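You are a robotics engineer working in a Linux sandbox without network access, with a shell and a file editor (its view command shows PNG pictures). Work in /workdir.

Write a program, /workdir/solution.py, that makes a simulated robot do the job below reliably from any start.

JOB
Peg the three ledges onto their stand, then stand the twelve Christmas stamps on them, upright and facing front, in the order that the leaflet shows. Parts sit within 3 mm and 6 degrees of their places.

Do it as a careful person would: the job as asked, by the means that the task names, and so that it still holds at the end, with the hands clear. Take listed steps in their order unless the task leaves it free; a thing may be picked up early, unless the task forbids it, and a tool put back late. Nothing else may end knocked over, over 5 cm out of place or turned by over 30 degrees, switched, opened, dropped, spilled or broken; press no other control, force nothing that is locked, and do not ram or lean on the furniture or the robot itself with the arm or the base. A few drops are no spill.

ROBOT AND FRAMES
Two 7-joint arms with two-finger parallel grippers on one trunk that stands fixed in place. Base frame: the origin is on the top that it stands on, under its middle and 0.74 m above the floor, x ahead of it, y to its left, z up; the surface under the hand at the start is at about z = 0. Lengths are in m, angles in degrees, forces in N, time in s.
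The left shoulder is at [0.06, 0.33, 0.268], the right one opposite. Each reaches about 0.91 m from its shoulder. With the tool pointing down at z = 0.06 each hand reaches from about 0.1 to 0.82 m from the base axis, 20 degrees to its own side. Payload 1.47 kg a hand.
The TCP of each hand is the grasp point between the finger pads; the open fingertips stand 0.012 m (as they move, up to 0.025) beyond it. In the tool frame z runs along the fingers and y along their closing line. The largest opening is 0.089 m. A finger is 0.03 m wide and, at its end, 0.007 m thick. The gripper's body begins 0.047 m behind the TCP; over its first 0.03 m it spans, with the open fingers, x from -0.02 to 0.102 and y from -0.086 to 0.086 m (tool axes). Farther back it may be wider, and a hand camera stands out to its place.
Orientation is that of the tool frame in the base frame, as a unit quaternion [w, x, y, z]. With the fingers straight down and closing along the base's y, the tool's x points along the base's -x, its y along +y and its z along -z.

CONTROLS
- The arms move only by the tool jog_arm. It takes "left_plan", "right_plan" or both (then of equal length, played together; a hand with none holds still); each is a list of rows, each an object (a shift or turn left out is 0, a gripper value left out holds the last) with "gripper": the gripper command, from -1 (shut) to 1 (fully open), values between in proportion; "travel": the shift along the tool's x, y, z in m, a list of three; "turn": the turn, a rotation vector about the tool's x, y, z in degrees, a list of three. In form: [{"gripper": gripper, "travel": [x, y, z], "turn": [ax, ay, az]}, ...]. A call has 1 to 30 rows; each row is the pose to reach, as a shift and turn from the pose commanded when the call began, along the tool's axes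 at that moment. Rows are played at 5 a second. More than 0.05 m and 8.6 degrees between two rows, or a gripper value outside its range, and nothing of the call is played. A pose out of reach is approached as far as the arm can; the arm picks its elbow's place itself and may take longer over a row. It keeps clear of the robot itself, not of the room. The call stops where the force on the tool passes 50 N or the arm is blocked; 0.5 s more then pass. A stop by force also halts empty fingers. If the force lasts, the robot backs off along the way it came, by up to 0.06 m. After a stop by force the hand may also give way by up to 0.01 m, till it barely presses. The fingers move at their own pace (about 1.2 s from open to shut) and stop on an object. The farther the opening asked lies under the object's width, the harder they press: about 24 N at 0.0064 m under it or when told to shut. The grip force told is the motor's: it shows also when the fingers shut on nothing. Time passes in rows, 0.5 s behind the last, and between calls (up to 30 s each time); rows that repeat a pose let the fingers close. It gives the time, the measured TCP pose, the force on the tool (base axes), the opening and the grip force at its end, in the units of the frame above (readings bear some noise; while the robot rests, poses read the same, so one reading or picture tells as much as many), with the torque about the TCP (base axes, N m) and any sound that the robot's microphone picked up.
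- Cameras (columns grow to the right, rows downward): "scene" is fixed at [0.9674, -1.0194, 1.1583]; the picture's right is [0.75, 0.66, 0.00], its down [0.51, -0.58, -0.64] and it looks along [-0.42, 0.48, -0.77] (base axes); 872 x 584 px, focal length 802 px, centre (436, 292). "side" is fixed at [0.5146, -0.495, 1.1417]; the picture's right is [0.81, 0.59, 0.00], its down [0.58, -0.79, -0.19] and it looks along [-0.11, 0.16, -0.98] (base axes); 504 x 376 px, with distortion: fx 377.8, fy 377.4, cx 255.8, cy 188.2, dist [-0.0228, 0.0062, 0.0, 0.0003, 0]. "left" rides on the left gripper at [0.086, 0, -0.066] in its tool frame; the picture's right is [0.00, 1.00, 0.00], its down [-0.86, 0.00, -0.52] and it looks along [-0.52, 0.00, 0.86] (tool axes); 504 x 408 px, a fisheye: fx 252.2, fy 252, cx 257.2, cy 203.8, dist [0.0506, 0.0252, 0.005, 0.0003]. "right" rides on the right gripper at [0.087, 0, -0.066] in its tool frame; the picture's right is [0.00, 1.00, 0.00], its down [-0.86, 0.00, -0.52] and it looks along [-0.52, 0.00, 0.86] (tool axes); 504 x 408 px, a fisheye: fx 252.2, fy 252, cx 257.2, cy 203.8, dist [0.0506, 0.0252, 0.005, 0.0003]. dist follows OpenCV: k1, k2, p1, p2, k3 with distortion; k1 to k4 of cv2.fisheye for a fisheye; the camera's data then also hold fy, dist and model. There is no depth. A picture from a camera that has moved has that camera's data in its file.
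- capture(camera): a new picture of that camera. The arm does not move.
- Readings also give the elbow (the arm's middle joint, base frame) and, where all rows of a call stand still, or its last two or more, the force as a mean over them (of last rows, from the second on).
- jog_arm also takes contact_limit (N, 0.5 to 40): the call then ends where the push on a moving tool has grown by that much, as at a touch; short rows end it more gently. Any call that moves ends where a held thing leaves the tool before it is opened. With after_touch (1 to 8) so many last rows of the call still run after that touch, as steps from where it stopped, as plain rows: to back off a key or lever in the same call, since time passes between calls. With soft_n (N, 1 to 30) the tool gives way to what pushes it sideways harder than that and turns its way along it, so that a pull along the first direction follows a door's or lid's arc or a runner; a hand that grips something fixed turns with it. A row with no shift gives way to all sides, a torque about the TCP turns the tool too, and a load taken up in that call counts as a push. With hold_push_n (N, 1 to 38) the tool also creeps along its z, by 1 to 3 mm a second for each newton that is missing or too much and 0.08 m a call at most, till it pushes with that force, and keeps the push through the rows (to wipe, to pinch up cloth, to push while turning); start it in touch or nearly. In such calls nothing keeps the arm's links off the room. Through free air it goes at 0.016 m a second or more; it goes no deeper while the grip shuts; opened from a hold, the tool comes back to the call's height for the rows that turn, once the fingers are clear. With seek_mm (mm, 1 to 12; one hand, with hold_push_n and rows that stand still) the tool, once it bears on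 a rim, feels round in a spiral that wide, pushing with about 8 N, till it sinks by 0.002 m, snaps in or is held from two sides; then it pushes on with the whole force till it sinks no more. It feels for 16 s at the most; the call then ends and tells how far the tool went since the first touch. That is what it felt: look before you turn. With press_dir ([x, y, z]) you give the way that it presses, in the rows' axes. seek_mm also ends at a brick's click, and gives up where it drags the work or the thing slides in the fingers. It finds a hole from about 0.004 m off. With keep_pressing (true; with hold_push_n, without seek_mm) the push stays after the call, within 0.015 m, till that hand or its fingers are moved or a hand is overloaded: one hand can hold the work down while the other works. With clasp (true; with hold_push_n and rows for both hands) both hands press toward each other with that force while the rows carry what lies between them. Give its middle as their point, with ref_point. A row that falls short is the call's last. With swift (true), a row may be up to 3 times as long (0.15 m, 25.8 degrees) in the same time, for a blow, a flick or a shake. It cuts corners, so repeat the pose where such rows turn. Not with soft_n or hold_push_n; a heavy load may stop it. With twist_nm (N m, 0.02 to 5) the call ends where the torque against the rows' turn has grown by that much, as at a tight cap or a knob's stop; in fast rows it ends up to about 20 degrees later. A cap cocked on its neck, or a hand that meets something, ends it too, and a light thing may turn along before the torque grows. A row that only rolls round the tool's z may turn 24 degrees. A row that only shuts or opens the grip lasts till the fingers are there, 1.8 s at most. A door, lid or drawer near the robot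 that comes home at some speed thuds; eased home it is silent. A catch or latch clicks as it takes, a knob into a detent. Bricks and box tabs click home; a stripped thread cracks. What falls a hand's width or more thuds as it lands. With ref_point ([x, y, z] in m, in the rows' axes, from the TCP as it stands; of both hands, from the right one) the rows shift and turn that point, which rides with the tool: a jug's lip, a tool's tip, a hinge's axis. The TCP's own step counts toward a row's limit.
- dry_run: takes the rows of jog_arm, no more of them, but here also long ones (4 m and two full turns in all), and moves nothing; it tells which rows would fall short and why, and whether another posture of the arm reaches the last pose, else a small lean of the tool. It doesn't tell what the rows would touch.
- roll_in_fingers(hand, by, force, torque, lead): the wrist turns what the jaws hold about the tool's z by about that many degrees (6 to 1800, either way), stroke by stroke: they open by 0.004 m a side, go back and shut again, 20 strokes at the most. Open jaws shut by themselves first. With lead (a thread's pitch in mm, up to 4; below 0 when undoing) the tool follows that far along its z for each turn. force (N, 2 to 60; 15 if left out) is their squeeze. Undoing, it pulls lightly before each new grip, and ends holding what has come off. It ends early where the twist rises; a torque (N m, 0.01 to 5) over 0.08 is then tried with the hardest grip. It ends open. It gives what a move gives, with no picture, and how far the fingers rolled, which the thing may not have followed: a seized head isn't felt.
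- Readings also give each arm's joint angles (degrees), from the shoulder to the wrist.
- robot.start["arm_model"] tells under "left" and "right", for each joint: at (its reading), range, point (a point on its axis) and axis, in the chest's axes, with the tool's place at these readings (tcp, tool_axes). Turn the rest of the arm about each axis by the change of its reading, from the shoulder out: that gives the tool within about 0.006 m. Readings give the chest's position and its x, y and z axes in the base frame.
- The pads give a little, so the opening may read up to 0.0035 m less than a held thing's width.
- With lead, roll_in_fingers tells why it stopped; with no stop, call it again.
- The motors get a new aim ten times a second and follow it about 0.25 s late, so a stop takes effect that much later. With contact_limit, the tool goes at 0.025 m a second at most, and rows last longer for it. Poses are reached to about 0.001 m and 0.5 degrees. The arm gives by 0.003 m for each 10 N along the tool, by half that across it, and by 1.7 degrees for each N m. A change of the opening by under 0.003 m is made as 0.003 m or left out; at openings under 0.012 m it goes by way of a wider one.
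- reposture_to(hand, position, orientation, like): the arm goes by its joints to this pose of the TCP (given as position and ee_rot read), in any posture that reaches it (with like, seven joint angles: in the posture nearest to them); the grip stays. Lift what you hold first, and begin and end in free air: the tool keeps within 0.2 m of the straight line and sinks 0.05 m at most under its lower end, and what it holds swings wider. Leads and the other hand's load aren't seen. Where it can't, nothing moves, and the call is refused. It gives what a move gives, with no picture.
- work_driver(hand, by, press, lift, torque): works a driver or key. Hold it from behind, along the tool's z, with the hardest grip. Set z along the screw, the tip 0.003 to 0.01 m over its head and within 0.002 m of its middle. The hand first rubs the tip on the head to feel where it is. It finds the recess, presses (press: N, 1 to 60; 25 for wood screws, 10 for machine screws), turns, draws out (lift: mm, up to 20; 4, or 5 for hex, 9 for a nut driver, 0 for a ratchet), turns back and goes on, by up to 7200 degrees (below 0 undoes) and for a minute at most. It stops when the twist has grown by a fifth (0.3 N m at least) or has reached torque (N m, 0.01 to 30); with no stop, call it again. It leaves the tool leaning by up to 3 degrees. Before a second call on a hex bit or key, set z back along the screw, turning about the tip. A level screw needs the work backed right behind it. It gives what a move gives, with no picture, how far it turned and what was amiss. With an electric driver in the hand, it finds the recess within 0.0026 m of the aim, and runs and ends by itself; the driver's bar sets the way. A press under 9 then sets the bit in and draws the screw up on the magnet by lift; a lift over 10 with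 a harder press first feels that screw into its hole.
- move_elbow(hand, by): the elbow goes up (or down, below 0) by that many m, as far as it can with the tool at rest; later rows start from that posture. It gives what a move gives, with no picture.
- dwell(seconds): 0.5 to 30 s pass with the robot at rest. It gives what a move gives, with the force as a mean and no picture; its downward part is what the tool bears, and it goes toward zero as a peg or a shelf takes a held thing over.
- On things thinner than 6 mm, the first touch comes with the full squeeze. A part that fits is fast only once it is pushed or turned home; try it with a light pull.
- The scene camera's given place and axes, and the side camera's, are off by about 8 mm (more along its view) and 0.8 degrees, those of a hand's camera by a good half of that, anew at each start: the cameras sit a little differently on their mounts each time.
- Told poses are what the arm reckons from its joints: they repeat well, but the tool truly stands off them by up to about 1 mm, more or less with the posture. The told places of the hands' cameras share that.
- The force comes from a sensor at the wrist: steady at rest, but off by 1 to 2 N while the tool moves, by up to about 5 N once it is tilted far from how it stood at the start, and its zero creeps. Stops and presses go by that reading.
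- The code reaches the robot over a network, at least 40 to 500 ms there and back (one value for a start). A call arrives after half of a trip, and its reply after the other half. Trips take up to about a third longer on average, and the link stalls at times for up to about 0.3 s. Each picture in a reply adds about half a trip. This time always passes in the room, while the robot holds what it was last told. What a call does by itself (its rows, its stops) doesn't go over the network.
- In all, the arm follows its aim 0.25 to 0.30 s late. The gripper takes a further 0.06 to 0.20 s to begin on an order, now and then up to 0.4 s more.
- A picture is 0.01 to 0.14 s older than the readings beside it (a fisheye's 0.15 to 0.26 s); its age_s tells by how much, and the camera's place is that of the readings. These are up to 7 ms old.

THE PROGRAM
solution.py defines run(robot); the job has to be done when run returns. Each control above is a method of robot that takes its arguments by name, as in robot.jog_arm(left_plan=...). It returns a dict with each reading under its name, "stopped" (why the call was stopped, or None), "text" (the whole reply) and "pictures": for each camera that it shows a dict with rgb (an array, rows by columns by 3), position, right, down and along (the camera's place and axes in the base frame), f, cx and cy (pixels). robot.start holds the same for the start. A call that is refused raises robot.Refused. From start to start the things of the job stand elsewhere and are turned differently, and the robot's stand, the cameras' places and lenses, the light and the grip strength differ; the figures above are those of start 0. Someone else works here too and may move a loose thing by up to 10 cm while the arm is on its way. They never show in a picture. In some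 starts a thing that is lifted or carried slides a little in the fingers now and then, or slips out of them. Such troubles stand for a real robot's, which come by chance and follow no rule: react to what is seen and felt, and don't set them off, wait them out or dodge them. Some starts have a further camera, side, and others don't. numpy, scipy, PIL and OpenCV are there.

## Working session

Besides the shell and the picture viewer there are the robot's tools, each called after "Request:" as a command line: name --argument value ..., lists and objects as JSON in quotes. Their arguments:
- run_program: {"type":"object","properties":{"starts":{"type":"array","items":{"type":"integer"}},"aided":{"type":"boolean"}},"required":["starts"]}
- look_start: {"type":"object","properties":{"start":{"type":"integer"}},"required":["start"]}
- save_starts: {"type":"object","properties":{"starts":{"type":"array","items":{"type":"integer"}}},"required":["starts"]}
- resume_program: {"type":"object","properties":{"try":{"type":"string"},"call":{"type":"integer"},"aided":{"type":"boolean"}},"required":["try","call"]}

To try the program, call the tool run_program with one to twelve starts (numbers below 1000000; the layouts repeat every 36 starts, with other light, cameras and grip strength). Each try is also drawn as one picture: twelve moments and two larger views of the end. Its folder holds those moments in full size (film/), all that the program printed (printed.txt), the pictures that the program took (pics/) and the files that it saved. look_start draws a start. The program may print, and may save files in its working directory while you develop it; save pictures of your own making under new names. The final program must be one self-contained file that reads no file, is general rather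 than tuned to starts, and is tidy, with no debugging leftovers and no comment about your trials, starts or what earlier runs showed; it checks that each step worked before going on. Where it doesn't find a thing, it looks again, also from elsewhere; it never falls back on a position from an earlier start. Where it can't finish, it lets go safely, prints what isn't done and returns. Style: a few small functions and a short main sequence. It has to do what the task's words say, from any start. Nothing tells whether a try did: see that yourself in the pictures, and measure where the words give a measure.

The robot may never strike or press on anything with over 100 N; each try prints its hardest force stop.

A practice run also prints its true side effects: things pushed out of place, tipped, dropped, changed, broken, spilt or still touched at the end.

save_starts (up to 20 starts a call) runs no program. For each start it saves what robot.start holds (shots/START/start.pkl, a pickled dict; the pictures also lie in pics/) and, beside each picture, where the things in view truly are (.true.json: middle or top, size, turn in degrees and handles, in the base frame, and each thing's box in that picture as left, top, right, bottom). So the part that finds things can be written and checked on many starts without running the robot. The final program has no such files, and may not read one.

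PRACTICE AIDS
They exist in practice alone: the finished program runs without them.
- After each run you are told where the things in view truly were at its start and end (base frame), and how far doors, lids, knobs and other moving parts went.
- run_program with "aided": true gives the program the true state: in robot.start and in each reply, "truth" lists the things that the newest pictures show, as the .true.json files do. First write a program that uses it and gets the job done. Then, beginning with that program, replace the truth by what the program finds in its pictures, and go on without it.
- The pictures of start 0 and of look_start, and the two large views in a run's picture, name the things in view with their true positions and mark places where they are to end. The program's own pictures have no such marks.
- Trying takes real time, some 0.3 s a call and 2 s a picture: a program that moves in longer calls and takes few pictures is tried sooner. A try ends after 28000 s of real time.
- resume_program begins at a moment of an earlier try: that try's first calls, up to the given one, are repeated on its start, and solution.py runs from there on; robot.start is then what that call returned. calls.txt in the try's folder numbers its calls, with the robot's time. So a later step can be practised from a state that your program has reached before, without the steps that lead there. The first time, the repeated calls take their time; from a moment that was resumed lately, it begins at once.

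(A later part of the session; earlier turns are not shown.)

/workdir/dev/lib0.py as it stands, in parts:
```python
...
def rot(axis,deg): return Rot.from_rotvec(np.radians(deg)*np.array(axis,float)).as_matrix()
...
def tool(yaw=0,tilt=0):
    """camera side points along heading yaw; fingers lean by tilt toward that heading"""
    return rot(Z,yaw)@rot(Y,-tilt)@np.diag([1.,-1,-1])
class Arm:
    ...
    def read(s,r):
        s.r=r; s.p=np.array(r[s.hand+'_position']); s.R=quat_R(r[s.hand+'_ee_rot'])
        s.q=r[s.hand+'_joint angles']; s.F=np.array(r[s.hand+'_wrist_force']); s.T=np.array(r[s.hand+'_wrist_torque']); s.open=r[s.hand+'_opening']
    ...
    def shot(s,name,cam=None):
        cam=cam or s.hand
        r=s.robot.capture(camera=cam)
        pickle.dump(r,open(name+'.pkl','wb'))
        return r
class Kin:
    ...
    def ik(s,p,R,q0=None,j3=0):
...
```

View /workdir/tmp/a.png

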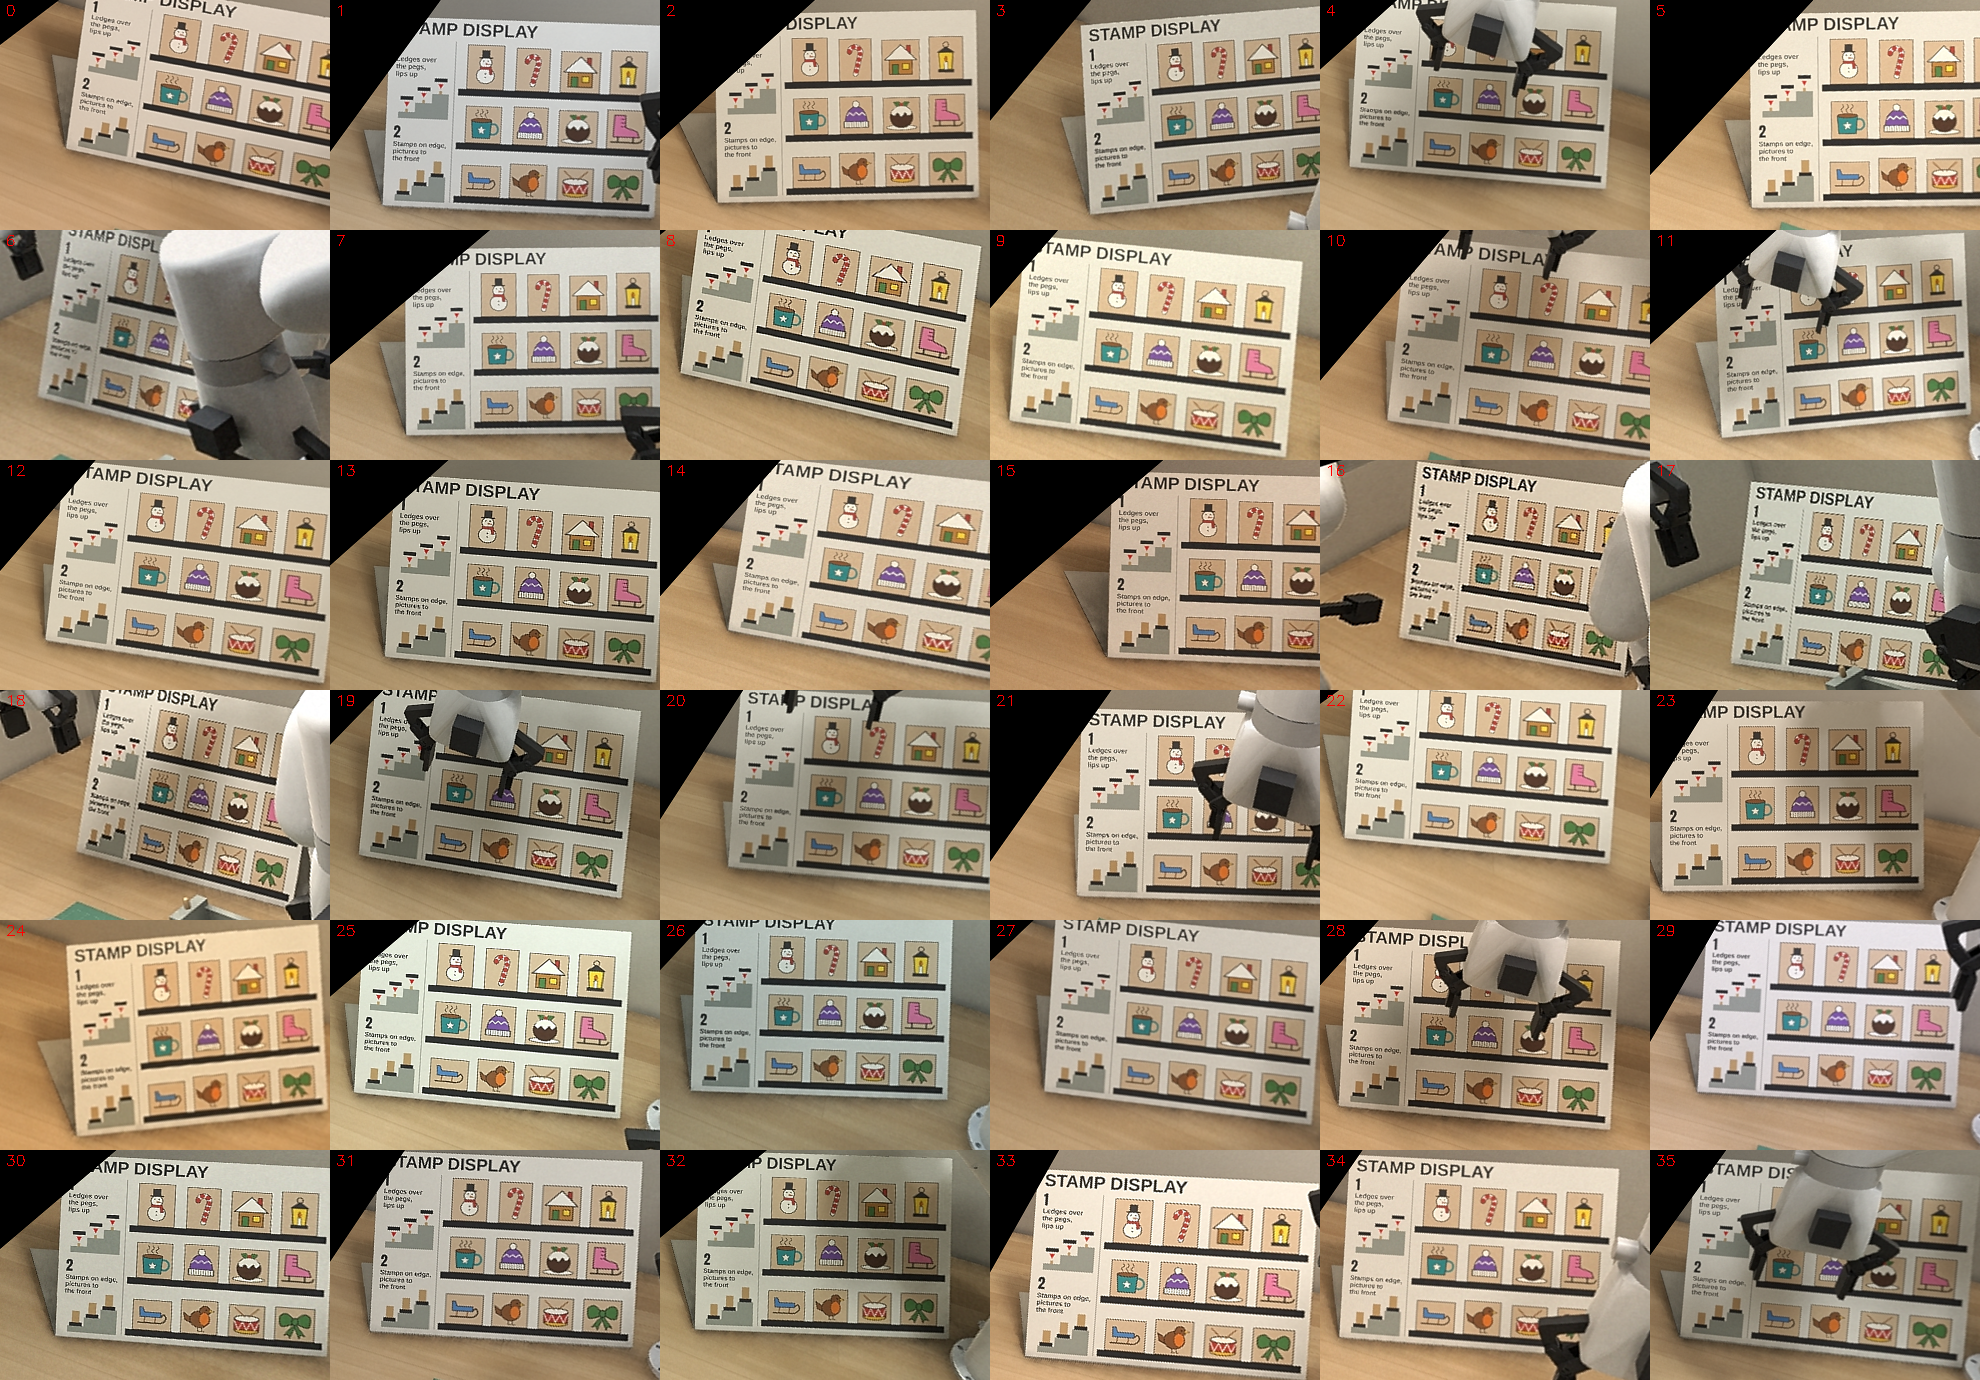

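```bash
cd /workdir; cat >> dev/lib0.py <<'EOF'
class Arm2(Arm):
    def __init__(s,robot,hand):
        super().__init__(robot,hand); s.cp=s.p.copy(); s.cR=s.R.copy(); s.K=Kin(robot.start,hand)
    def err(s): return np.round((s.p-s.cp)*1000,1),np.round(np.degrees(Rot.from_matrix(s.R@s.cR.T).as_rotvec()),2)
    def say(s,tag=''):
        r=s.r; print(tag,'t=%.1f'%r['t'],np.round(s.p,4),'err',*s.err(),'q',s.q,'F',s.F,'T',s.T,'o',s.open,r[s.hand+'_grasp_force'],r['stopped'] or '',[l for l in r['text'].split('\n') if not l.startswith(('left','right','chest','t:'))] or '')
    def move(s,p=None,R=None,grip=None,step=0.04,turn=8,hold=0,tag='',**kw):
        p=s.cp if p is None else np.array(p,float); R=s.cR if R is None else R
        while True:
            d=s.cR.T@(p-s.cp); w=np.degrees(Rot.from_matrix(s.cR.T@R).as_rotvec())
            n=max(1,int(np.ceil(max(np.linalg.norm(d)/step,np.linalg.norm(w)/turn))))
            m=min(n,30-hold)
            rows=[{'travel':(d*i/n).tolist(),'turn':(w*i/n).tolist()} for i in range(1,m+1)]
            rows+=[dict(rows[-1]) for _ in range(hold)]
            if grip is not None:
                for r in rows: r['gripper']=grip
            r=s.robot.jog_arm(**{s.hand+'_plan':rows},**kw); s.read(r)
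            s.cp=s.cp+s.cR@d*m/n; s.cR=s.cR@Rot.from_rotvec(np.radians(w*m/n)).as_matrix()
            if m==n or r['stopped']: break
        if tag is not None: s.say(tag)
        if r['stopped']: s.cp=s.p.copy(); s.cR=s.R.copy()
        return r
    def repost(s,p,R,like,tag='repost'):
        q=Rot.from_matrix(R).as_quat()
        r=s.robot.reposture_to(hand=s.hand,position=list(map(float,p)),orientation=[q[3],q[0],q[1],q[2]],like=list(map(float,like)))
        s.read(r); s.cp=np.array(p,float); s.cR=R; s.say(tag); return r
EOF
cat > dev/e3.py <<'EOF'
def run(robot):
    L=Arm2(robot,'left'); A=Arm2(robot,'right')
    r=L.move([0.40,0.25,0.30])
    p=np.array([0.40,-0.265,0.25]); R=tool(0,0)
    q,e=A.K.ik(p,R); print(q); A.repost(p,R,q); A.move(hold=3)
    p=np.array([0.382,-0.265,0.20]); R=tool(-90,40)
    q,e=A.K.ik(p,R); print(q); A.repost(p,R,q); A.move(hold=3)
    for i in range(10): A.move(A.cp-Z*0.004,hold=2,tag='down4')
    for i in range(10): A.move(R=rot(Z,0.15)@A.cR,hold=2,tag='yaw+')
    for i in range(10): A.move(R=rot(Z,-0.15)@A.cR,hold=2,tag='yaw-')
    for i in range(8): A.move(A.cp+X*0.0003,hold=2,tag='x+')
    for i in range(8): A.move(A.cp-X*0.0003,hold=2,tag='x-')
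    for i in range(3):
        A.move(A.cp+Z*0.03,hold=2,tag='up')
        A.move(A.cp-Z*0.03,hold=2,tag='down')
    for i in range(3):
        A.move(A.cp+Z*0.03,hold=2,tag='up')
        A.move(A.cp-Z*0.03,hold=2,step=0.002,tag='slow',contact_limit=3)
    for i in range(4):
        A.move(R=rot(Z,5)@A.cR,hold=2,tag='away')
        A.move(R=rot(Z,-5)@A.cR,hold=2,tag='back')
    for i in range(4):
        p=A.cp+Z*0.003; R=rot(Z,.1)@A.cR
        q,e=A.K.ik(p,R,A.q,A.q[2]); print(np.round(q,2)); A.repost(p,R,q); A.move(hold=3)
EOF
cat dev/lib0.py dev/e3.py > solution.py
```

```text
(no output)
```

Request:
run_program --starts '[2]' --aided true

```text
start 2: the program ran to its end; ended at 109 s after 79 calls; force stops 0; side effects: none; picture: runs/007_start2/film.png
truly, at the start (base frame, m): ledge stand middle [0.327, -0.265, 0.07], turned 90.0 degrees; stamp ledge middle [0.588, -0.269, 0.015], turned 90.0 degrees; stamp ledge middle [0.522, -0.265, 0.015], turned 90.0 degrees; stamp ledge middle [0.456, -0.261, 0.015], turned 90.0 degrees; sled stamp middle [0.363, -0.527, 0.023], turned 84.0 degrees; robin stamp middle [0.537, 0.083, 0.023], turned 91.0 degrees; drum stamp middle [0.45, -0.527, 0.023], turned 91.0 degrees; bow stamp middle [0.537, -0.613, 0.023], turned 96.0 degrees; cocoa stamp middle [0.45, -0.613, 0.023], turned 91.0 degrees; wool hat stamp middle [0.363, 0.083, 0.023], turned 92.0 degrees; pudding stamp middle [0.537, -0.527, 0.023], turned 96.0 degrees; skate stamp middle [0.537, -0.003, 0.023], turned 95.0 degrees; snowman stamp middle [0.45, 0.083, 0.023], turned 84.0 degrees; candy cane stamp middle [0.45, -0.003, 0.023], turned 96.0 degrees; cottage stamp middle [0.363, -0.613, 0.023], turned 91.0 degrees; lantern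 stamp middle [0.363, -0.003, 0.023], turned 90.0 degrees
truly, at the end (base frame, m): ledge stand middle [0.327, -0.265, 0.07], turned 90.0 degrees; stamp ledge middle [0.588, -0.269, 0.015], turned 90.0 degrees; stamp ledge middle [0.522, -0.265, 0.015], turned 90.0 degrees; stamp ledge middle [0.456, -0.261, 0.015], turned 90.0 degrees; sled stamp middle [0.363, -0.527, 0.023], turned 84.0 degrees; robin stamp middle [0.537, 0.083, 0.023], turned 91.0 degrees; drum stamp middle [0.45, -0.527, 0.023], turned 91.0 degrees; bow stamp middle [0.537, -0.613, 0.023], turned 96.0 degrees; cocoa stamp middle [0.45, -0.613, 0.023], turned 91.0 degrees; wool hat stamp middle [0.363, 0.083, 0.023], turned 92.0 degrees; pudding stamp middle [0.537, -0.527, 0.023], turned 96.0 degrees; skate stamp middle [0.537, -0.003, 0.023], turned 95.0 degrees; snowman stamp middle [0.45, 0.083, 0.023], turned 84.0 degrees; candy cane stamp middle [0.45, -0.003, 0.023], turned 96.0 degrees; cottage stamp middle [0.363, -0.613, 0.023], turned 91.0 degrees; lantern stamp middle [0.363, -0.003, 0.023], turned 90.0 degrees
[ 0.08 -0.02  0.18] q [27.9, -5.5, 5.1, 138.8, -33.7, 73.9, 140.2] F [ 1.3 -0.4 -0.4] T [ 0.02  0.15 -0.13] o 0.0888 0.1  
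away t=96.6 [ 0.3819 -0.2652  0.1594] err [-0.1 -0.2 -0.6] [ 0.1   0.09 -0.03] q [28.2, -7.6, 5.4, 141.3, -35.7, 71.8, 137.7] F [ 1.3 -0.6 -0.5] T [ 0.03  0.15 -0.13] o 0.0888 0.0  
back t=97.8 [ 0.3824 -0.2649  0.1594] err [ 0.4  0.1 -0.6] [ 0.16  0.   -0.  ] q [27.7, -5.4, 5.3, 138.7, -33.6, 74.0, 140.3] F [ 1.2 -0.5 -0.3] T [ 0.05  0.14 -0.11] o 0.0888 0.1  
away t=99.0 [ 0.382  -0.2653  0.1593] err [ 0.  -0.3 -0.7] [ 0.1   0.09 -0.03] q [28.1, -7.6, 5.6, 141.4, -35.7, 71.7, 137.7] F [ 1.3 -0.3 -0.1] T [ 0.03  0.15 -0.13] o 0.0888 0.0  
back t=100.2 [ 0.3822 -0.2648  0.1593] err [ 0.2  0.2 -0.7] [ 0.05  0.05 -0.1 ] q [27.5, -5.4, 5.4, 138.7, -33.6, 74.0, 140.3] F [ 1.4 -0.5 -0.7] T [ 0.01  0.16 -0.13] o 0.0888 0.1  
[ 27.71  -5.92   5.4  138.58 -33.47  74.58 139.97]
repost t=101.1 [ 0.3821 -0.2648  0.1633] err [0.1 0.2 0.3] [ 0.13  0.03 -0.02] q [27.6, -5.9, 5.5, 138.6, -33.4, 74.6, 139.9] F [ 1.1 -0.4 -0.9] T [-0.02  0.13 -0.12] o 0.0888 0.0  
 t=102.5 [ 0.3821 -0.2648  0.1631] err [0.1 0.2 0.1] [ 0.13  0.03 -0.02] q [27.6, -5.9, 5.5, 138.6, -33.4, 74.5, 139.9] F [ 1.1 -0.5 -0.8] T [ 0.    0.14 -0.12] o 0.0888 0.1  
[ 27.67  -6.29   5.5  138.45 -33.38  74.96 139.63]
repost t=103.3 [ 0.3821 -0.2652  0.1664] err [ 0.1 -0.2  0.4] [ 0.13  0.03 -0.12] q [27.6, -6.3, 5.5, 138.4, -33.3, 75.0, 139.6] F [ 1.3 -0.7 -0.8] T [ 0.01  0.16 -0.13] o 0.0888 0.1  
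 t=104.7 [ 0.3821 -0.2653  0.1663] err [ 0.1 -0.3  0.3] [ 0.13  0.03 -0.12] q [27.6, -6.3, 5.5, 138.4, -33.3, 75.0, 139.6] F [ 1.3 -0.6 -0.7] T [ 0.01  0.15 -0.13] o 0.0888 0.0  
[ 27.72  -6.65   5.5  138.31 -33.3   75.35 139.29]
repost t=105.5 [ 0.382  -0.2653  0.1687] err [ 0.  -0.3 -0.3] [ 0.05  0.1  -0.25] q [27.6, -6.6, 5.5, 138.2, -33.2, 75.4, 139.3] F [ 1.  -0.8 -0.9] T [ 0.02  0.12 -0.11] o 0.0888 0.1  
 t=106.9 [ 0.3821 -0.2651  0.169 ] err [ 0.1 -0.1  0. ] [ 0.13  0.03 -0.22] q [27.6, -6.6, 5.5, 138.2, -33.2, 75.4, 139.3] F [ 1.3 -0.6 -0.8] T [ 0.01  0.16 -0.14] o 0.0888 0.0  
[ 27.78  -7.01   5.5  138.16 -33.22  75.74 138.96]
repost t=107.8 [ 0.3817 -0.2649  0.1722] err [-0.3  0.1  0.2] [0.05 0.12 0.16] q [27.6, -7.1, 5.6, 138.3, -33.2, 75.6, 138.8] F [ 1.5 -0.6 -0.5] T [ 0.04  0.19 -0.16] o 0.0888 0.1  
 t=109.2 [ 0.3818 -0.2649  0.1722] err [-0.2  0.1  0.2] [0.05 0.12 0.16] q [27.6, -7.1, 5.6, 138.3, -33.2, 75.6, 138.8] F [ 1.5 -0.6 -0.6] T [ 0.03  0.18 -0.16] o 0.0888 0.0
```

```bash
cd /workdir; sed 's/ F \[.*//' runs/007_start2/printed.txt | head -68
```

```text
 t=2.8 [0.4003 0.2493 0.3   ] err [ 0.3 -0.7  0. ] [0. 0. 0.] q [14.3, -25.2, -0.8, 129.4, -0.3, 75.9, -166.4]
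[ 1.08605020e+01 -2.49607533e+01  0.00000000e+00  1.37364294e+02
  5.56627810e-03  6.75881754e+01  1.08641107e+01]
repost t=6.4 [ 0.3999 -0.265   0.25  ] err [-0.1  0.   0. ] [-0.11 -0.23  0.23] q [10.3, -25.1, 0.5, 137.5, 0.1, 67.5, 10.5]
 t=7.8 [ 0.3999 -0.265   0.2501] err [-0.1  0.   0.1] [-0.11 -0.23  0.11] q [10.3, -25.1, 0.6, 137.5, 0.1, 67.5, 10.6]
[ 33.80940762  -9.45959808   0.         135.81314918 -32.78728083
  80.43723729 137.27445142]
repost t=11.1 [ 0.3821 -0.2647  0.1994] err [ 0.1  0.3 -0.6] [-0.02  0.03  0.08] q [31.1, -9.4, 2.6, 135.9, -32.5, 80.1, 137.0]
 t=12.4 [ 0.3821 -0.2647  0.1995] err [ 0.1  0.3 -0.5] [0.05 0.1  0.05] q [31.1, -9.5, 2.5, 135.9, -32.5, 80.1, 136.9]
down4 t=13.7 [ 0.3818 -0.2647  0.1957] err [-0.2  0.3 -0.3] [0.05 0.1  0.05] q [31.1, -9.2, 2.5, 136.3, -32.6, 79.6, 137.2]
down4 t=14.8 [ 0.3818 -0.2649  0.1915] err [-0.2  0.1 -0.5] [0.05 0.1  0.05] q [31.0, -8.7, 2.6, 136.5, -32.7, 78.9, 137.6]
down4 t=16.1 [ 0.3822 -0.2644  0.1879] err [ 0.2  0.6 -0.1] [0.05 0.1  0.05] q [31.0, -8.4, 2.6, 136.8, -32.8, 78.4, 137.9]
down4 t=17.2 [ 0.3816 -0.2649  0.1839] err [-0.4  0.1 -0.1] [0.05 0.1  0.05] q [30.9, -8.1, 2.6, 137.3, -32.9, 77.8, 138.3]
down4 t=18.4 [ 0.3816 -0.2647  0.1794] err [-0.4  0.3 -0.6] [0.05 0.1  0.05] q [30.8, -7.6, 2.6, 137.5, -33.1, 77.1, 138.6]
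down4 t=19.6 [ 0.3819 -0.2648  0.1753] err [-0.1  0.2 -0.7] [0.05 0.1  0.05] q [30.8, -7.2, 2.6, 137.7, -33.2, 76.6, 139.0]
down4 t=20.8 [ 0.3824 -0.2654  0.1717] err [ 0.4 -0.4 -0.3] [0.05 0.1  0.05] q [30.7, -6.8, 2.5, 137.9, -33.4, 76.0, 139.3]
down4 t=22.0 [ 0.3825 -0.265   0.1674] err [ 0.5  0.  -0.6] [0.05 0.1  0.05] q [30.6, -6.3, 2.5, 138.2, -33.5, 75.4, 139.7]
down4 t=23.2 [ 0.3818 -0.2655  0.1635] err [-0.2 -0.5 -0.5] [0.05 0.1  0.05] q [30.6, -6.0, 2.5, 138.6, -33.7, 74.8, 140.0]
down4 t=24.4 [ 0.3819 -0.2652  0.1594] err [-0.1 -0.2 -0.6] [0.05 0.1  0.05] q [30.5, -5.5, 2.5, 138.8, -33.8, 74.2, 140.4]
yaw+ t=25.6 [ 0.3819 -0.2651  0.1594] err [-0.1 -0.1 -0.6] [ 0.05  0.1  -0.1 ] q [30.5, -5.5, 2.5, 138.8, -33.8, 74.2, 140.4]
yaw+ t=26.8 [ 0.3819 -0.2651  0.1594] err [-0.1 -0.1 -0.6] [ 0.05  0.1  -0.25] q [30.5, -5.5, 2.5, 138.8, -33.8, 74.2, 140.4]
yaw+ t=28.1 [ 0.3818 -0.2651  0.1594] err [-0.2 -0.1 -0.6] [0.05 0.12 0.11] q [30.6, -5.7, 2.5, 139.1, -34.0, 74.0, 140.2]
yaw+ t=29.2 [ 0.3818 -0.2651  0.1594] err [-0.2 -0.1 -0.6] [ 0.05  0.12 -0.04] q [30.6, -5.7, 2.5, 139.1, -34.0, 74.0, 140.2]
yaw+ t=30.5 [ 0.3818 -0.2652  0.1594] err [-0.2 -0.2 -0.6] [ 0.05  0.12 -0.19] q [30.6, -5.7, 2.5, 139.1, -34.0, 74.0, 140.2]
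yaw+ t=31.7 [ 0.3818 -0.2652  0.1594] err [-0.2 -0.2 -0.6] [ 0.05  0.12 -0.34] q [30.6, -5.7, 2.5, 139.1, -34.0, 74.0, 140.2]
yaw+ t=32.9 [ 0.3818 -0.2652  0.1594] err [-0.2 -0.2 -0.6] [-0.02  0.06  0.05] q [30.6, -6.0, 2.6, 139.3, -34.3, 73.7, 139.9]
yaw+ t=34.1 [ 0.3818 -0.2651  0.1594] err [-0.2 -0.1 -0.6] [-0.02  0.06 -0.1 ] q [30.6, -5.9, 2.6, 139.3, -34.3, 73.7, 139.9]
yaw+ t=35.3 [ 0.3818 -0.2651  0.1594] err [-0.2 -0.1 -0.6] [-0.02  0.06 -0.25] q [30.6, -5.9, 2.6, 139.3, -34.3, 73.7, 139.9]
yaw+ t=36.5 [ 0.3817 -0.2651  0.1593] err [-0.3 -0.1 -0.7] [-0.05  0.04  0.04] q [30.6, -6.2, 2.6, 139.6, -34.5, 73.5, 139.7]
yaw- t=37.7 [ 0.3817 -0.2651  0.1593] err [-0.3 -0.1 -0.7] [-0.05  0.04  0.19] q [30.6, -6.2, 2.6, 139.6, -34.5, 73.5, 139.7]
yaw- t=38.9 [ 0.3818 -0.2651  0.1593] err [-0.2 -0.1 -0.7] [-0.02  0.06 -0.1 ] q [30.6, -5.9, 2.6, 139.3, -34.3, 73.7, 139.9]
yaw- t=40.1 [ 0.3818 -0.2651  0.1593] err [-0.2 -0.1 -0.7] [-0.02  0.06  0.05] q [30.6, -5.9, 2.6, 139.3, -34.3, 73.7, 139.9]
yaw- t=41.3 [ 0.3818 -0.2651  0.1593] err [-0.2 -0.1 -0.7] [-0.02  0.06  0.2 ] q [30.6, -5.9, 2.6, 139.3, -34.3, 73.7, 139.9]
yaw- t=42.5 [ 0.3819 -0.2651  0.1592] err [-0.1 -0.1 -0.8] [-0.02  0.04 -0.16] q [30.5, -5.7, 2.6, 139.1, -34.0, 73.9, 140.2]
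yaw- t=43.7 [ 0.3818 -0.2651  0.1592] err [-0.2 -0.1 -0.8] [-0.02  0.04 -0.01] q [30.5, -5.7, 2.6, 139.1, -34.0, 73.9, 140.2]
yaw- t=44.9 [ 0.3818 -0.2651  0.1592] err [-0.2 -0.1 -0.8] [-0.02  0.04  0.14] q [30.5, -5.7, 2.6, 139.1, -34.0, 73.9, 140.2]
yaw- t=46.1 [ 0.3819 -0.2651  0.1592] err [-0.1 -0.1 -0.8] [-0.02  0.04  0.29] q [30.5, -5.7, 2.6, 139.1, -34.0, 73.9, 140.2]
yaw- t=47.3 [ 0.3819 -0.2651  0.1592] err [-0.1 -0.1 -0.8] [ 0.05  0.1  -0.1 ] q [30.5, -5.5, 2.6, 138.8, -33.8, 74.1, 140.4]
yaw- t=48.5 [ 0.3819 -0.2651  0.1592] err [-0.1 -0.1 -0.8] [0.05 0.1  0.05] q [30.5, -5.5, 2.6, 138.8, -33.8, 74.1, 140.4]
x+ t=49.7 [ 0.3819 -0.2651  0.1592] err [-0.4 -0.1 -0.8] [0.05 0.1  0.05] q [30.5, -5.5, 2.6, 138.8, -33.8, 74.1, 140.4]
x+ t=50.9 [ 0.3819 -0.2651  0.1592] err [-0.7 -0.1 -0.8] [0.05 0.1  0.05] q [30.5, -5.5, 2.6, 138.8, -33.8, 74.1, 140.4]
x+ t=52.1 [ 0.3827 -0.2646  0.159 ] err [-0.2  0.4 -1. ] [0.05 0.1  0.05] q [30.5, -5.3, 2.6, 138.6, -33.8, 74.2, 140.4]
x+ t=53.2 [ 0.3827 -0.2646  0.1591] err [-0.5  0.4 -0.9] [0.05 0.1  0.05] q [30.5, -5.3, 2.6, 138.6, -33.8, 74.2, 140.4]
x+ t=54.5 [ 0.3836 -0.2654  0.1592] err [ 0.1 -0.4 -0.8] [0.05 0.1  0.05] q [30.4, -5.3, 2.5, 138.6, -33.9, 74.1, 140.3]
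x+ t=55.7 [ 0.3836 -0.2654  0.1592] err [-0.2 -0.4 -0.8] [0.05 0.1  0.05] q [30.4, -5.3, 2.5, 138.6, -33.9, 74.1, 140.3]
x+ t=56.9 [ 0.3843 -0.2648  0.1592] err [ 0.2  0.2 -0.8] [0.05 0.1  0.05] q [30.4, -5.1, 2.5, 138.4, -33.9, 74.1, 140.4]
x+ t=58.1 [ 0.3843 -0.2648  0.1592] err [-0.1  0.2 -0.8] [0.05 0.1  0.05] q [30.4, -5.1, 2.5, 138.4, -33.9, 74.1, 140.4]
x- t=59.2 [ 0.3843 -0.2649  0.1592] err [ 0.2  0.1 -0.8] [0.05 0.1  0.05] q [30.4, -5.1, 2.5, 138.4, -33.9, 74.1, 140.4]
x- t=60.5 [ 0.3843 -0.2649  0.1592] err [ 0.5  0.1 -0.8] [0.05 0.1  0.05] q [30.4, -5.1, 2.5, 138.4, -33.9, 74.1, 140.4]
x- t=61.6 [ 0.3834 -0.2656  0.159 ] err [-0.1 -0.6 -1. ] [0.05 0.1  0.05] q [30.4, -5.3, 2.5, 138.6, -33.9, 74.1, 140.4]
x- t=62.9 [ 0.3834 -0.2656  0.159 ] err [ 0.2 -0.6 -1. ] [0.05 0.1  0.05] q [30.4, -5.3, 2.5, 138.6, -33.9, 74.1, 140.4]
x- t=64.2 [ 0.3834 -0.2656  0.1589] err [ 0.5 -0.6 -1.1] [0.05 0.1  0.05] q [30.4, -5.3, 2.5, 138.6, -33.9, 74.1, 140.4]
x- t=65.4 [ 0.3826 -0.2649  0.1589] err [-0.   0.1 -1.1] [0.05 0.1  0.05] q [30.4, -5.3, 2.6, 138.6, -33.8, 74.1, 140.4]
x- t=66.6 [ 0.3826 -0.2649  0.1589] err [ 0.3  0.1 -1.1] [0.05 0.1  0.05] q [30.4, -5.3, 2.6, 138.6, -33.8, 74.1, 140.4]
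x- t=67.8 [ 0.3819 -0.2653  0.16  ] err [-0.1 -0.3  0. ] [0.05 0.1  0.05] q [30.4, -5.6, 2.6, 138.8, -33.8, 74.2, 140.3]
up t=69.0 [ 0.382  -0.2652  0.1895] err [ 0.  -0.2 -0.5] [0.05 0.01 0.26] q [30.5, -8.7, 3.0, 136.8, -32.8, 78.5, 137.7]
down t=70.2 [ 0.3818 -0.2652  0.1595] err [-0.2 -0.2 -0.5] [0.05 0.1  0.05] q [30.1, -5.5, 3.0, 138.8, -33.8, 74.2, 140.4]
up t=71.4 [ 0.3821 -0.2652  0.1895] err [ 0.1 -0.2 -0.5] [ 0.08 -0.02  0.18] q [30.1, -8.6, 3.4, 136.8, -32.7, 78.5, 137.6]
down t=72.6 [ 0.3819 -0.2649  0.1595] err [-0.1  0.1 -0.5] [0.05 0.1  0.05] q [29.7, -5.5, 3.4, 138.8, -33.7, 74.2, 140.4]
up t=73.8 [ 0.3818 -0.2649  0.1899] err [-0.2  0.1 -0.1] [ 0.05 -0.05  0.1 ] q [29.7, -8.7, 3.8, 136.8, -32.6, 78.5, 137.6]
down t=75.0 [ 0.3817 -0.2647  0.1595] err [-0.3  0.3 -0.5] [-0.02  0.03  0.08] q [29.3, -5.5, 3.8, 138.8, -33.7, 74.2, 140.4]
up t=76.2 [ 0.3819 -0.2649  0.1897] err [-0.1  0.1 -0.3] [0.13 0.03 0.08] q [29.4, -8.7, 4.1, 136.8, -32.6, 78.5, 137.6]
slow t=80.2 [ 0.3822 -0.2653  0.16  ] err [ 0.2 -0.3  0. ] [-0.05  0.06  0.15] q [28.9, -5.5, 4.1, 138.8, -33.7, 74.2, 140.2]
up t=81.4 [ 0.3819 -0.2654  0.1898] err [-0.1 -0.4 -0.2] [0.13 0.03 0.08] q [29.0, -8.7, 4.4, 136.8, -32.6, 78.5, 137.5]
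slow t=85.4 [ 0.3818 -0.2651  0.1595] err [-0.2 -0.1 -0.5] [-0.02  0.03  0.08] q [28.6, -5.6, 4.5, 138.8, -33.7, 74.1, 140.3]
up t=86.6 [ 0.3814 -0.265   0.1897] err [-0.6  0.  -0.3] [ 0.05 -0.05  0.1 ] q [28.6, -8.7, 4.8, 136.8, -32.5, 78.4, 137.5]
slow t=90.6 [ 0.3821 -0.2652  0.1593] err [ 0.1 -0.2 -0.7] [-0.02  0.03  0.08] q [28.2, -5.5, 4.8, 138.8, -33.6, 74.1, 140.3]
away t=91.8 [ 0.382  -0.265   0.1592] err [ 0.   0.  -0.8] [0.02 0.06 0.15] q [28.6, -7.6, 5.2, 141.3, -35.7, 71.8, 137.7]
```

```bash
cd /workdir; cat > dev/e4.py <<'EOF'
ORDER=[['snowman','candy cane','cottage','lantern'],['cocoa','wool hat','pudding','skate'],['sled','robin','drum','bow']]
ROWX=[-0.053,0.001,0.055]; ROWZ=[0.116,0.071,0.026]
def g(w): return float(np.clip(w/0.0888*2-1,-1,1))
def ext(w): return 0.012+np.sqrt(0.055**2-(0.035465-(0.0889-w)/2)**2)-0.042
def run(robot):
    T=robot.start['truth']; 
    if isinstance(T,dict): print(T.keys()); T=T.get('things') or T['scene']
    st=[t for t in T if t['name']=='ledge stand'][0]; C=np.array([*st['centre'][:2],0]); S=rot(Z,st['yaw']-90)
    L=Arm2(robot,'left'); A=Arm2(robot,'right')
    L.move([0.42,0.33,0.32],rot(Z,30)@L.cR)
    def home():
        p=np.array([0.45,-0.28,0.22]); R=tool(0,0); q,e=A.K.ik(p,R); A.repost(p,R,q)
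    home()
    ledges=sorted([t for t in T if t['name']=='stamp ledge'],key=lambda t:t['centre'][0])
    for i,l in enumerate(ledges):
        row=2-i; c=np.array([*l['centre'][:2],0.007]); Q=rot(Z,l['yaw']-90)
        R=Q@tool(-90,40); off=np.array([0,0.0056,0.0297]); p=c+Q@off
        A.move(p+Z*0.08,R,grip=g(0.054),hold=4,tag='over'); A.shot('l%da'%i)
        A.move(p+Z*0.01,tag='down'); A.move(p,contact_limit=4,tag='down')
        A.move(grip=-1,hold=4,tag='shut'); A.shot('l%db'%i)
        A.move(p+Z*0.03,step=0.01,hold=3,tag='lift'); A.shot('l%dc'%i)
        t=C+S@([ROWX[row],0,ROWZ[row]]+off); R=S@tool(-90,40)
        A.move([p[0],p[1],t[2]+0.035],step=0.025)
        A.move(t+Z*0.035,R,step=0.025)
        A.move(t+Z*0.020,hold=4,step=0.01,tag='above'); A.shot('l%dd'%i); A.shot('l%ds'%i,'scene'); print('elbow',A.r['right_elbow'])
        A.move(t-Z*0.003,step=0.002,contact_limit=4,tag='insert'); print('left',A.p-t); A.shot('l%de'%i)
        A.move(grip=g(0.048),hold=4,tag='open')
        A.move(A.cp+Z*0.06,hold=3,step=0.02,tag='up'); A.shot('l%df'%i)
    home()
    for row in range(3):
        for col in range(4):
            s=[t for t in T if t['name']==ORDER[row][col]+' stamp'][0]; w,_,h=s['size']; c=np.array(s['centre']); Q=rot(Z,s['yaw']-90); n='s%d%d'%(row,col)
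            R=Q@tool(0,45); tip=c+Q@[h/2-0.0196,0,0.0005]; p=tip-R[:,2]*ext(w)
            A.move([p[0],p[1],0.14],Q@tool(0,10),grip=g(w+0.016),tag='go')
            A.move(p+Z*0.04,R,hold=4,tag='over'); A.shot(n+'a'); 
            A.move(p+Z*0.008,tag='down'); A.move(p,contact_limit=4,tag='down'); print('elbow',A.r['right_elbow'])
            if ORDER[row][col] in('cottage','sled','lantern'): A.shot(n+'s','scene')
            A.move(grip=-1,hold=4,tag='shut'); A.shot(n+'b')
            A.move(p+Z*0.06,step=0.02,tag='lift')
            A.move([p[0],p[1],0.11],Q@tool(0,10),tag='tilt')
            R2=S@tool(0,-45); foot=C+S@[ROWX[row],(col-1.5)*0.070,ROWZ[row]+0.010]; t=foot+S@[0.0005,0,0.0196]-R2[:,2]*ext(w)
            A.move([C[0]+0.17,t[1],max(0.11,t[2]+0.02)],S@tool(0,-30),tag='stage')
            A.move(t+Z*0.015,R2,step=0.025,hold=4,tag='above'); A.shot(n+'c')
            A.move(t-Z*0.004,step=0.002,contact_limit=2,tag='set'); print('left',A.p-t)
            A.move(grip=g(w+0.010),hold=4,tag='open')
            A.move(A.cp-R2[:,2]*0.05,step=0.015,hold=3,tag='back'); A.shot(n+'d')
            A.move([C[0]+0.17,t[1],max(0.14,A.cp[2])],S@tool(0,-10),tag='stage')
    A.move([C[0]+0.2,C[1],0.2],tool(0,-30),hold=4); A.shot('end')
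EOF
cat dev/lib0.py dev/e4.py > solution.py
```

```text
(no output)
```

Request:
run_program --starts '[2]' --aided true

```text
start 2: the program ran to its end; ended at 392 s after 266 calls; force stops 0; side effects: none; picture: runs/008_start2/film.png
truly, at the start (base frame, m): ledge stand middle [0.327, -0.265, 0.07], turned 90.0 degrees; stamp ledge middle [0.588, -0.269, 0.015], turned 90.0 degrees; stamp ledge middle [0.522, -0.265, 0.015], turned 90.0 degrees; stamp ledge middle [0.456, -0.261, 0.015], turned 90.0 degrees; sled stamp middle [0.363, -0.527, 0.023], turned 84.0 degrees; robin stamp middle [0.537, 0.083, 0.023], turned 91.0 degrees; drum stamp middle [0.45, -0.527, 0.023], turned 91.0 degrees; bow stamp middle [0.537, -0.613, 0.023], turned 96.0 degrees; cocoa stamp middle [0.45, -0.613, 0.023], turned 91.0 degrees; wool hat stamp middle [0.363, 0.083, 0.023], turned 92.0 degrees; pudding stamp middle [0.537, -0.527, 0.023], turned 96.0 degrees; skate stamp middle [0.537, -0.003, 0.023], turned 95.0 degrees; snowman stamp middle [0.45, 0.083, 0.023], turned 84.0 degrees; candy cane stamp middle [0.45, -0.003, 0.023], turned 96.0 degrees; cottage stamp middle [0.363, -0.613, 0.023], turned 91.0 degrees; lantern stamp middle [0.363, -0.003, 0.023], turned 90.0 degrees
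truly, at the end (base frame, m): ledge stand middle [0.327, -0.265, 0.07], turned 90.0 degrees; stamp ledge middle [0.274, -0.265, 0.125], turned 90.0 degrees; stamp ledge middle [0.328, -0.265, 0.08], turned 90.0 degrees; stamp ledge middle [0.382, -0.265, 0.035], turned 90.0 degrees; sled stamp middle [0.367, -0.594, 0.023], turned 82.0 degrees; robin stamp middle [0.38, -0.301, 0.06], turned 90.0 degrees; drum stamp middle [0.382, -0.23, 0.059], turned 90.0 degrees; bow stamp middle [0.383, -0.16, 0.06], turned 90.0 degrees; cocoa stamp middle [0.327, -0.37, 0.107], turned 90.0 degrees; wool hat stamp middle [0.329, -0.3, 0.107], turned 90.0 degrees; pudding stamp middle [0.328, -0.23, 0.106], turned 90.0 degrees; skate stamp middle [0.329, -0.16, 0.108], turned 90.0 degrees; snowman stamp middle [0.274, -0.37, 0.156], turned 90.0 degrees; candy cane stamp middle [0.275, -0.3, 0.155], turned 90.0 degrees; cottage stamp middle [0.273, -0.23, 0.154], turned 90.0 degrees; lantern stamp middle [0.275, -0.16, 0.156], turned 90.0 degrees
-0.9 -0.3] [-0.1   0.13 -0.08] q [-38.3, 23.2, 0.8, 126.4, 99.6, 29.2, -135.1] F [0.3 0.7 2.5] T [-0.09  0.28 -0.08] o 0.062 0.1  
down t=370.9 [ 0.5206 -0.615   0.0396] err [-1.  -0.4 -0.3] [-0.1   0.13 -0.08] q [-38.3, 24.4, 0.8, 126.0, 101.0, 29.3, -136.7] F [ 0.8 -0.1  2.7] T [-0.02  0.35  0.  ] o 0.062 0.1  
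elbow [0.1928, -0.434, 0.513]
shut t=373.1 [ 0.5207 -0.6151  0.0397] err [-0.9 -0.5 -0.2] [-0.1   0.13 -0.08] q [-38.3, 24.4, 0.8, 126.0, 100.9, 29.3, -136.7] F [0.7 0.  3. ] T [-0.03  0.37  0.  ] o 0.0459 25.3  
lift t=374.6 [ 0.5203 -0.6148  0.0995] err [-1.3 -0.2 -0.4] [-0.11  0.28 -0.08] q [-37.3, 15.2, 0.0, 128.9, 90.0, 28.8, -123.8] F [0.7 0.1 2.3] T [-0.04  0.31 -0.02] o 0.0459 25.6  
tilt t=376.2 [ 0.521  -0.6151  0.1095] err [-0.6 -0.5 -0.5] [-0.07  0.35 -0.13] q [-18.1, 18.2, -16.1, 117.2, 17.6, 39.0, -52.1] F [-0.1 -0.7  0.3] T [ 0.11 -0.01  0.01] o 0.0459 25.2  
stage t=379.2 [ 0.4978 -0.1598  0.1096] err [ 0.8  0.2 -0.4] [-0.14  0.02 -0.08] q [17.2, 30.7, -0.2, 94.3, 8.5, 84.0, 14.1] F [-1.1 -0.8 -0.6] T [ 0.12 -0.11 -0.07] o 0.0459 25.3  
above t=381.6 [ 0.3995 -0.1602  0.0866] err [ 0.6 -0.2 -0.4] [-0.04  0.03 -0.11] q [16.8, 29.1, 1.7, 105.6, 12.3, 88.9, 13.6] F [-1.  -1.5 -0.6] T [ 0.18 -0.05 -0.17] o 0.0459 25.4  
set t=383.7 [ 0.3996 -0.1603  0.0764] err [ 0.7 -0.3  8.4] [-0.11  0.18  0.04] q [16.8, 30.2, 1.8, 105.7, 12.2, 87.7, 13.3] F [-1.  -1.6  0.5] T [ 0.19 -0.04 -0.16] o 0.0459 25.1 stopped in row 7 (right hand): the force on the tool changed by as much as was asked; the commanded pose now lies on the row's line, as far along as the tool got ["stopped in row 7 (right hand): the force on the tool changed by as much as was asked; the commanded pose now lies on the row's line, as far along as the tool got"]
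left [ 0.00070616 -0.0003      0.00440616]
open t=385.5 [ 0.3996 -0.1603  0.0764] err [0. 0. 0.] [0. 0. 0.] q [16.8, 30.2, 1.8, 105.7, 12.2, 87.7, 13.3] F [-1.  -1.5 -0.2] T [ 0.17 -0.06 -0.16] o 0.0561 0.0  
back t=387.5 [ 0.4341 -0.1602  0.1117] err [-0.9  0.1 -0.1] [0. 0. 0.] q [15.8, 32.6, 1.5, 95.2, 11.5, 95.9, 14.0] F [-1.1 -1.3 -0.5] T [ 0.16 -0.05 -0.15] o 0.0561 0.1  
stage t=389.2 [ 0.4962 -0.1607  0.1399] err [-0.8 -0.7 -0.1] [ 0.22 -0.02 -0.13] q [19.5, 12.4, 0.1, 115.1, 4.0, 61.9, 17.7] F [-0.1 -0.9  0.4] T [ 0.12 -0.02 -0.03] o 0.0561 0.1  
 t=391.4 [ 0.5258 -0.2662  0.1998] err [-1.2 -1.2 -0.2] [0.36 0.13 0.02] q [9.3, 27.1, -4.3, 84.5, 4.8, 98.4, 4.4] F [-0.6 -0.8 -0.4] T [ 0.11 -0.04 -0.07] o 0.0561 0.2
```

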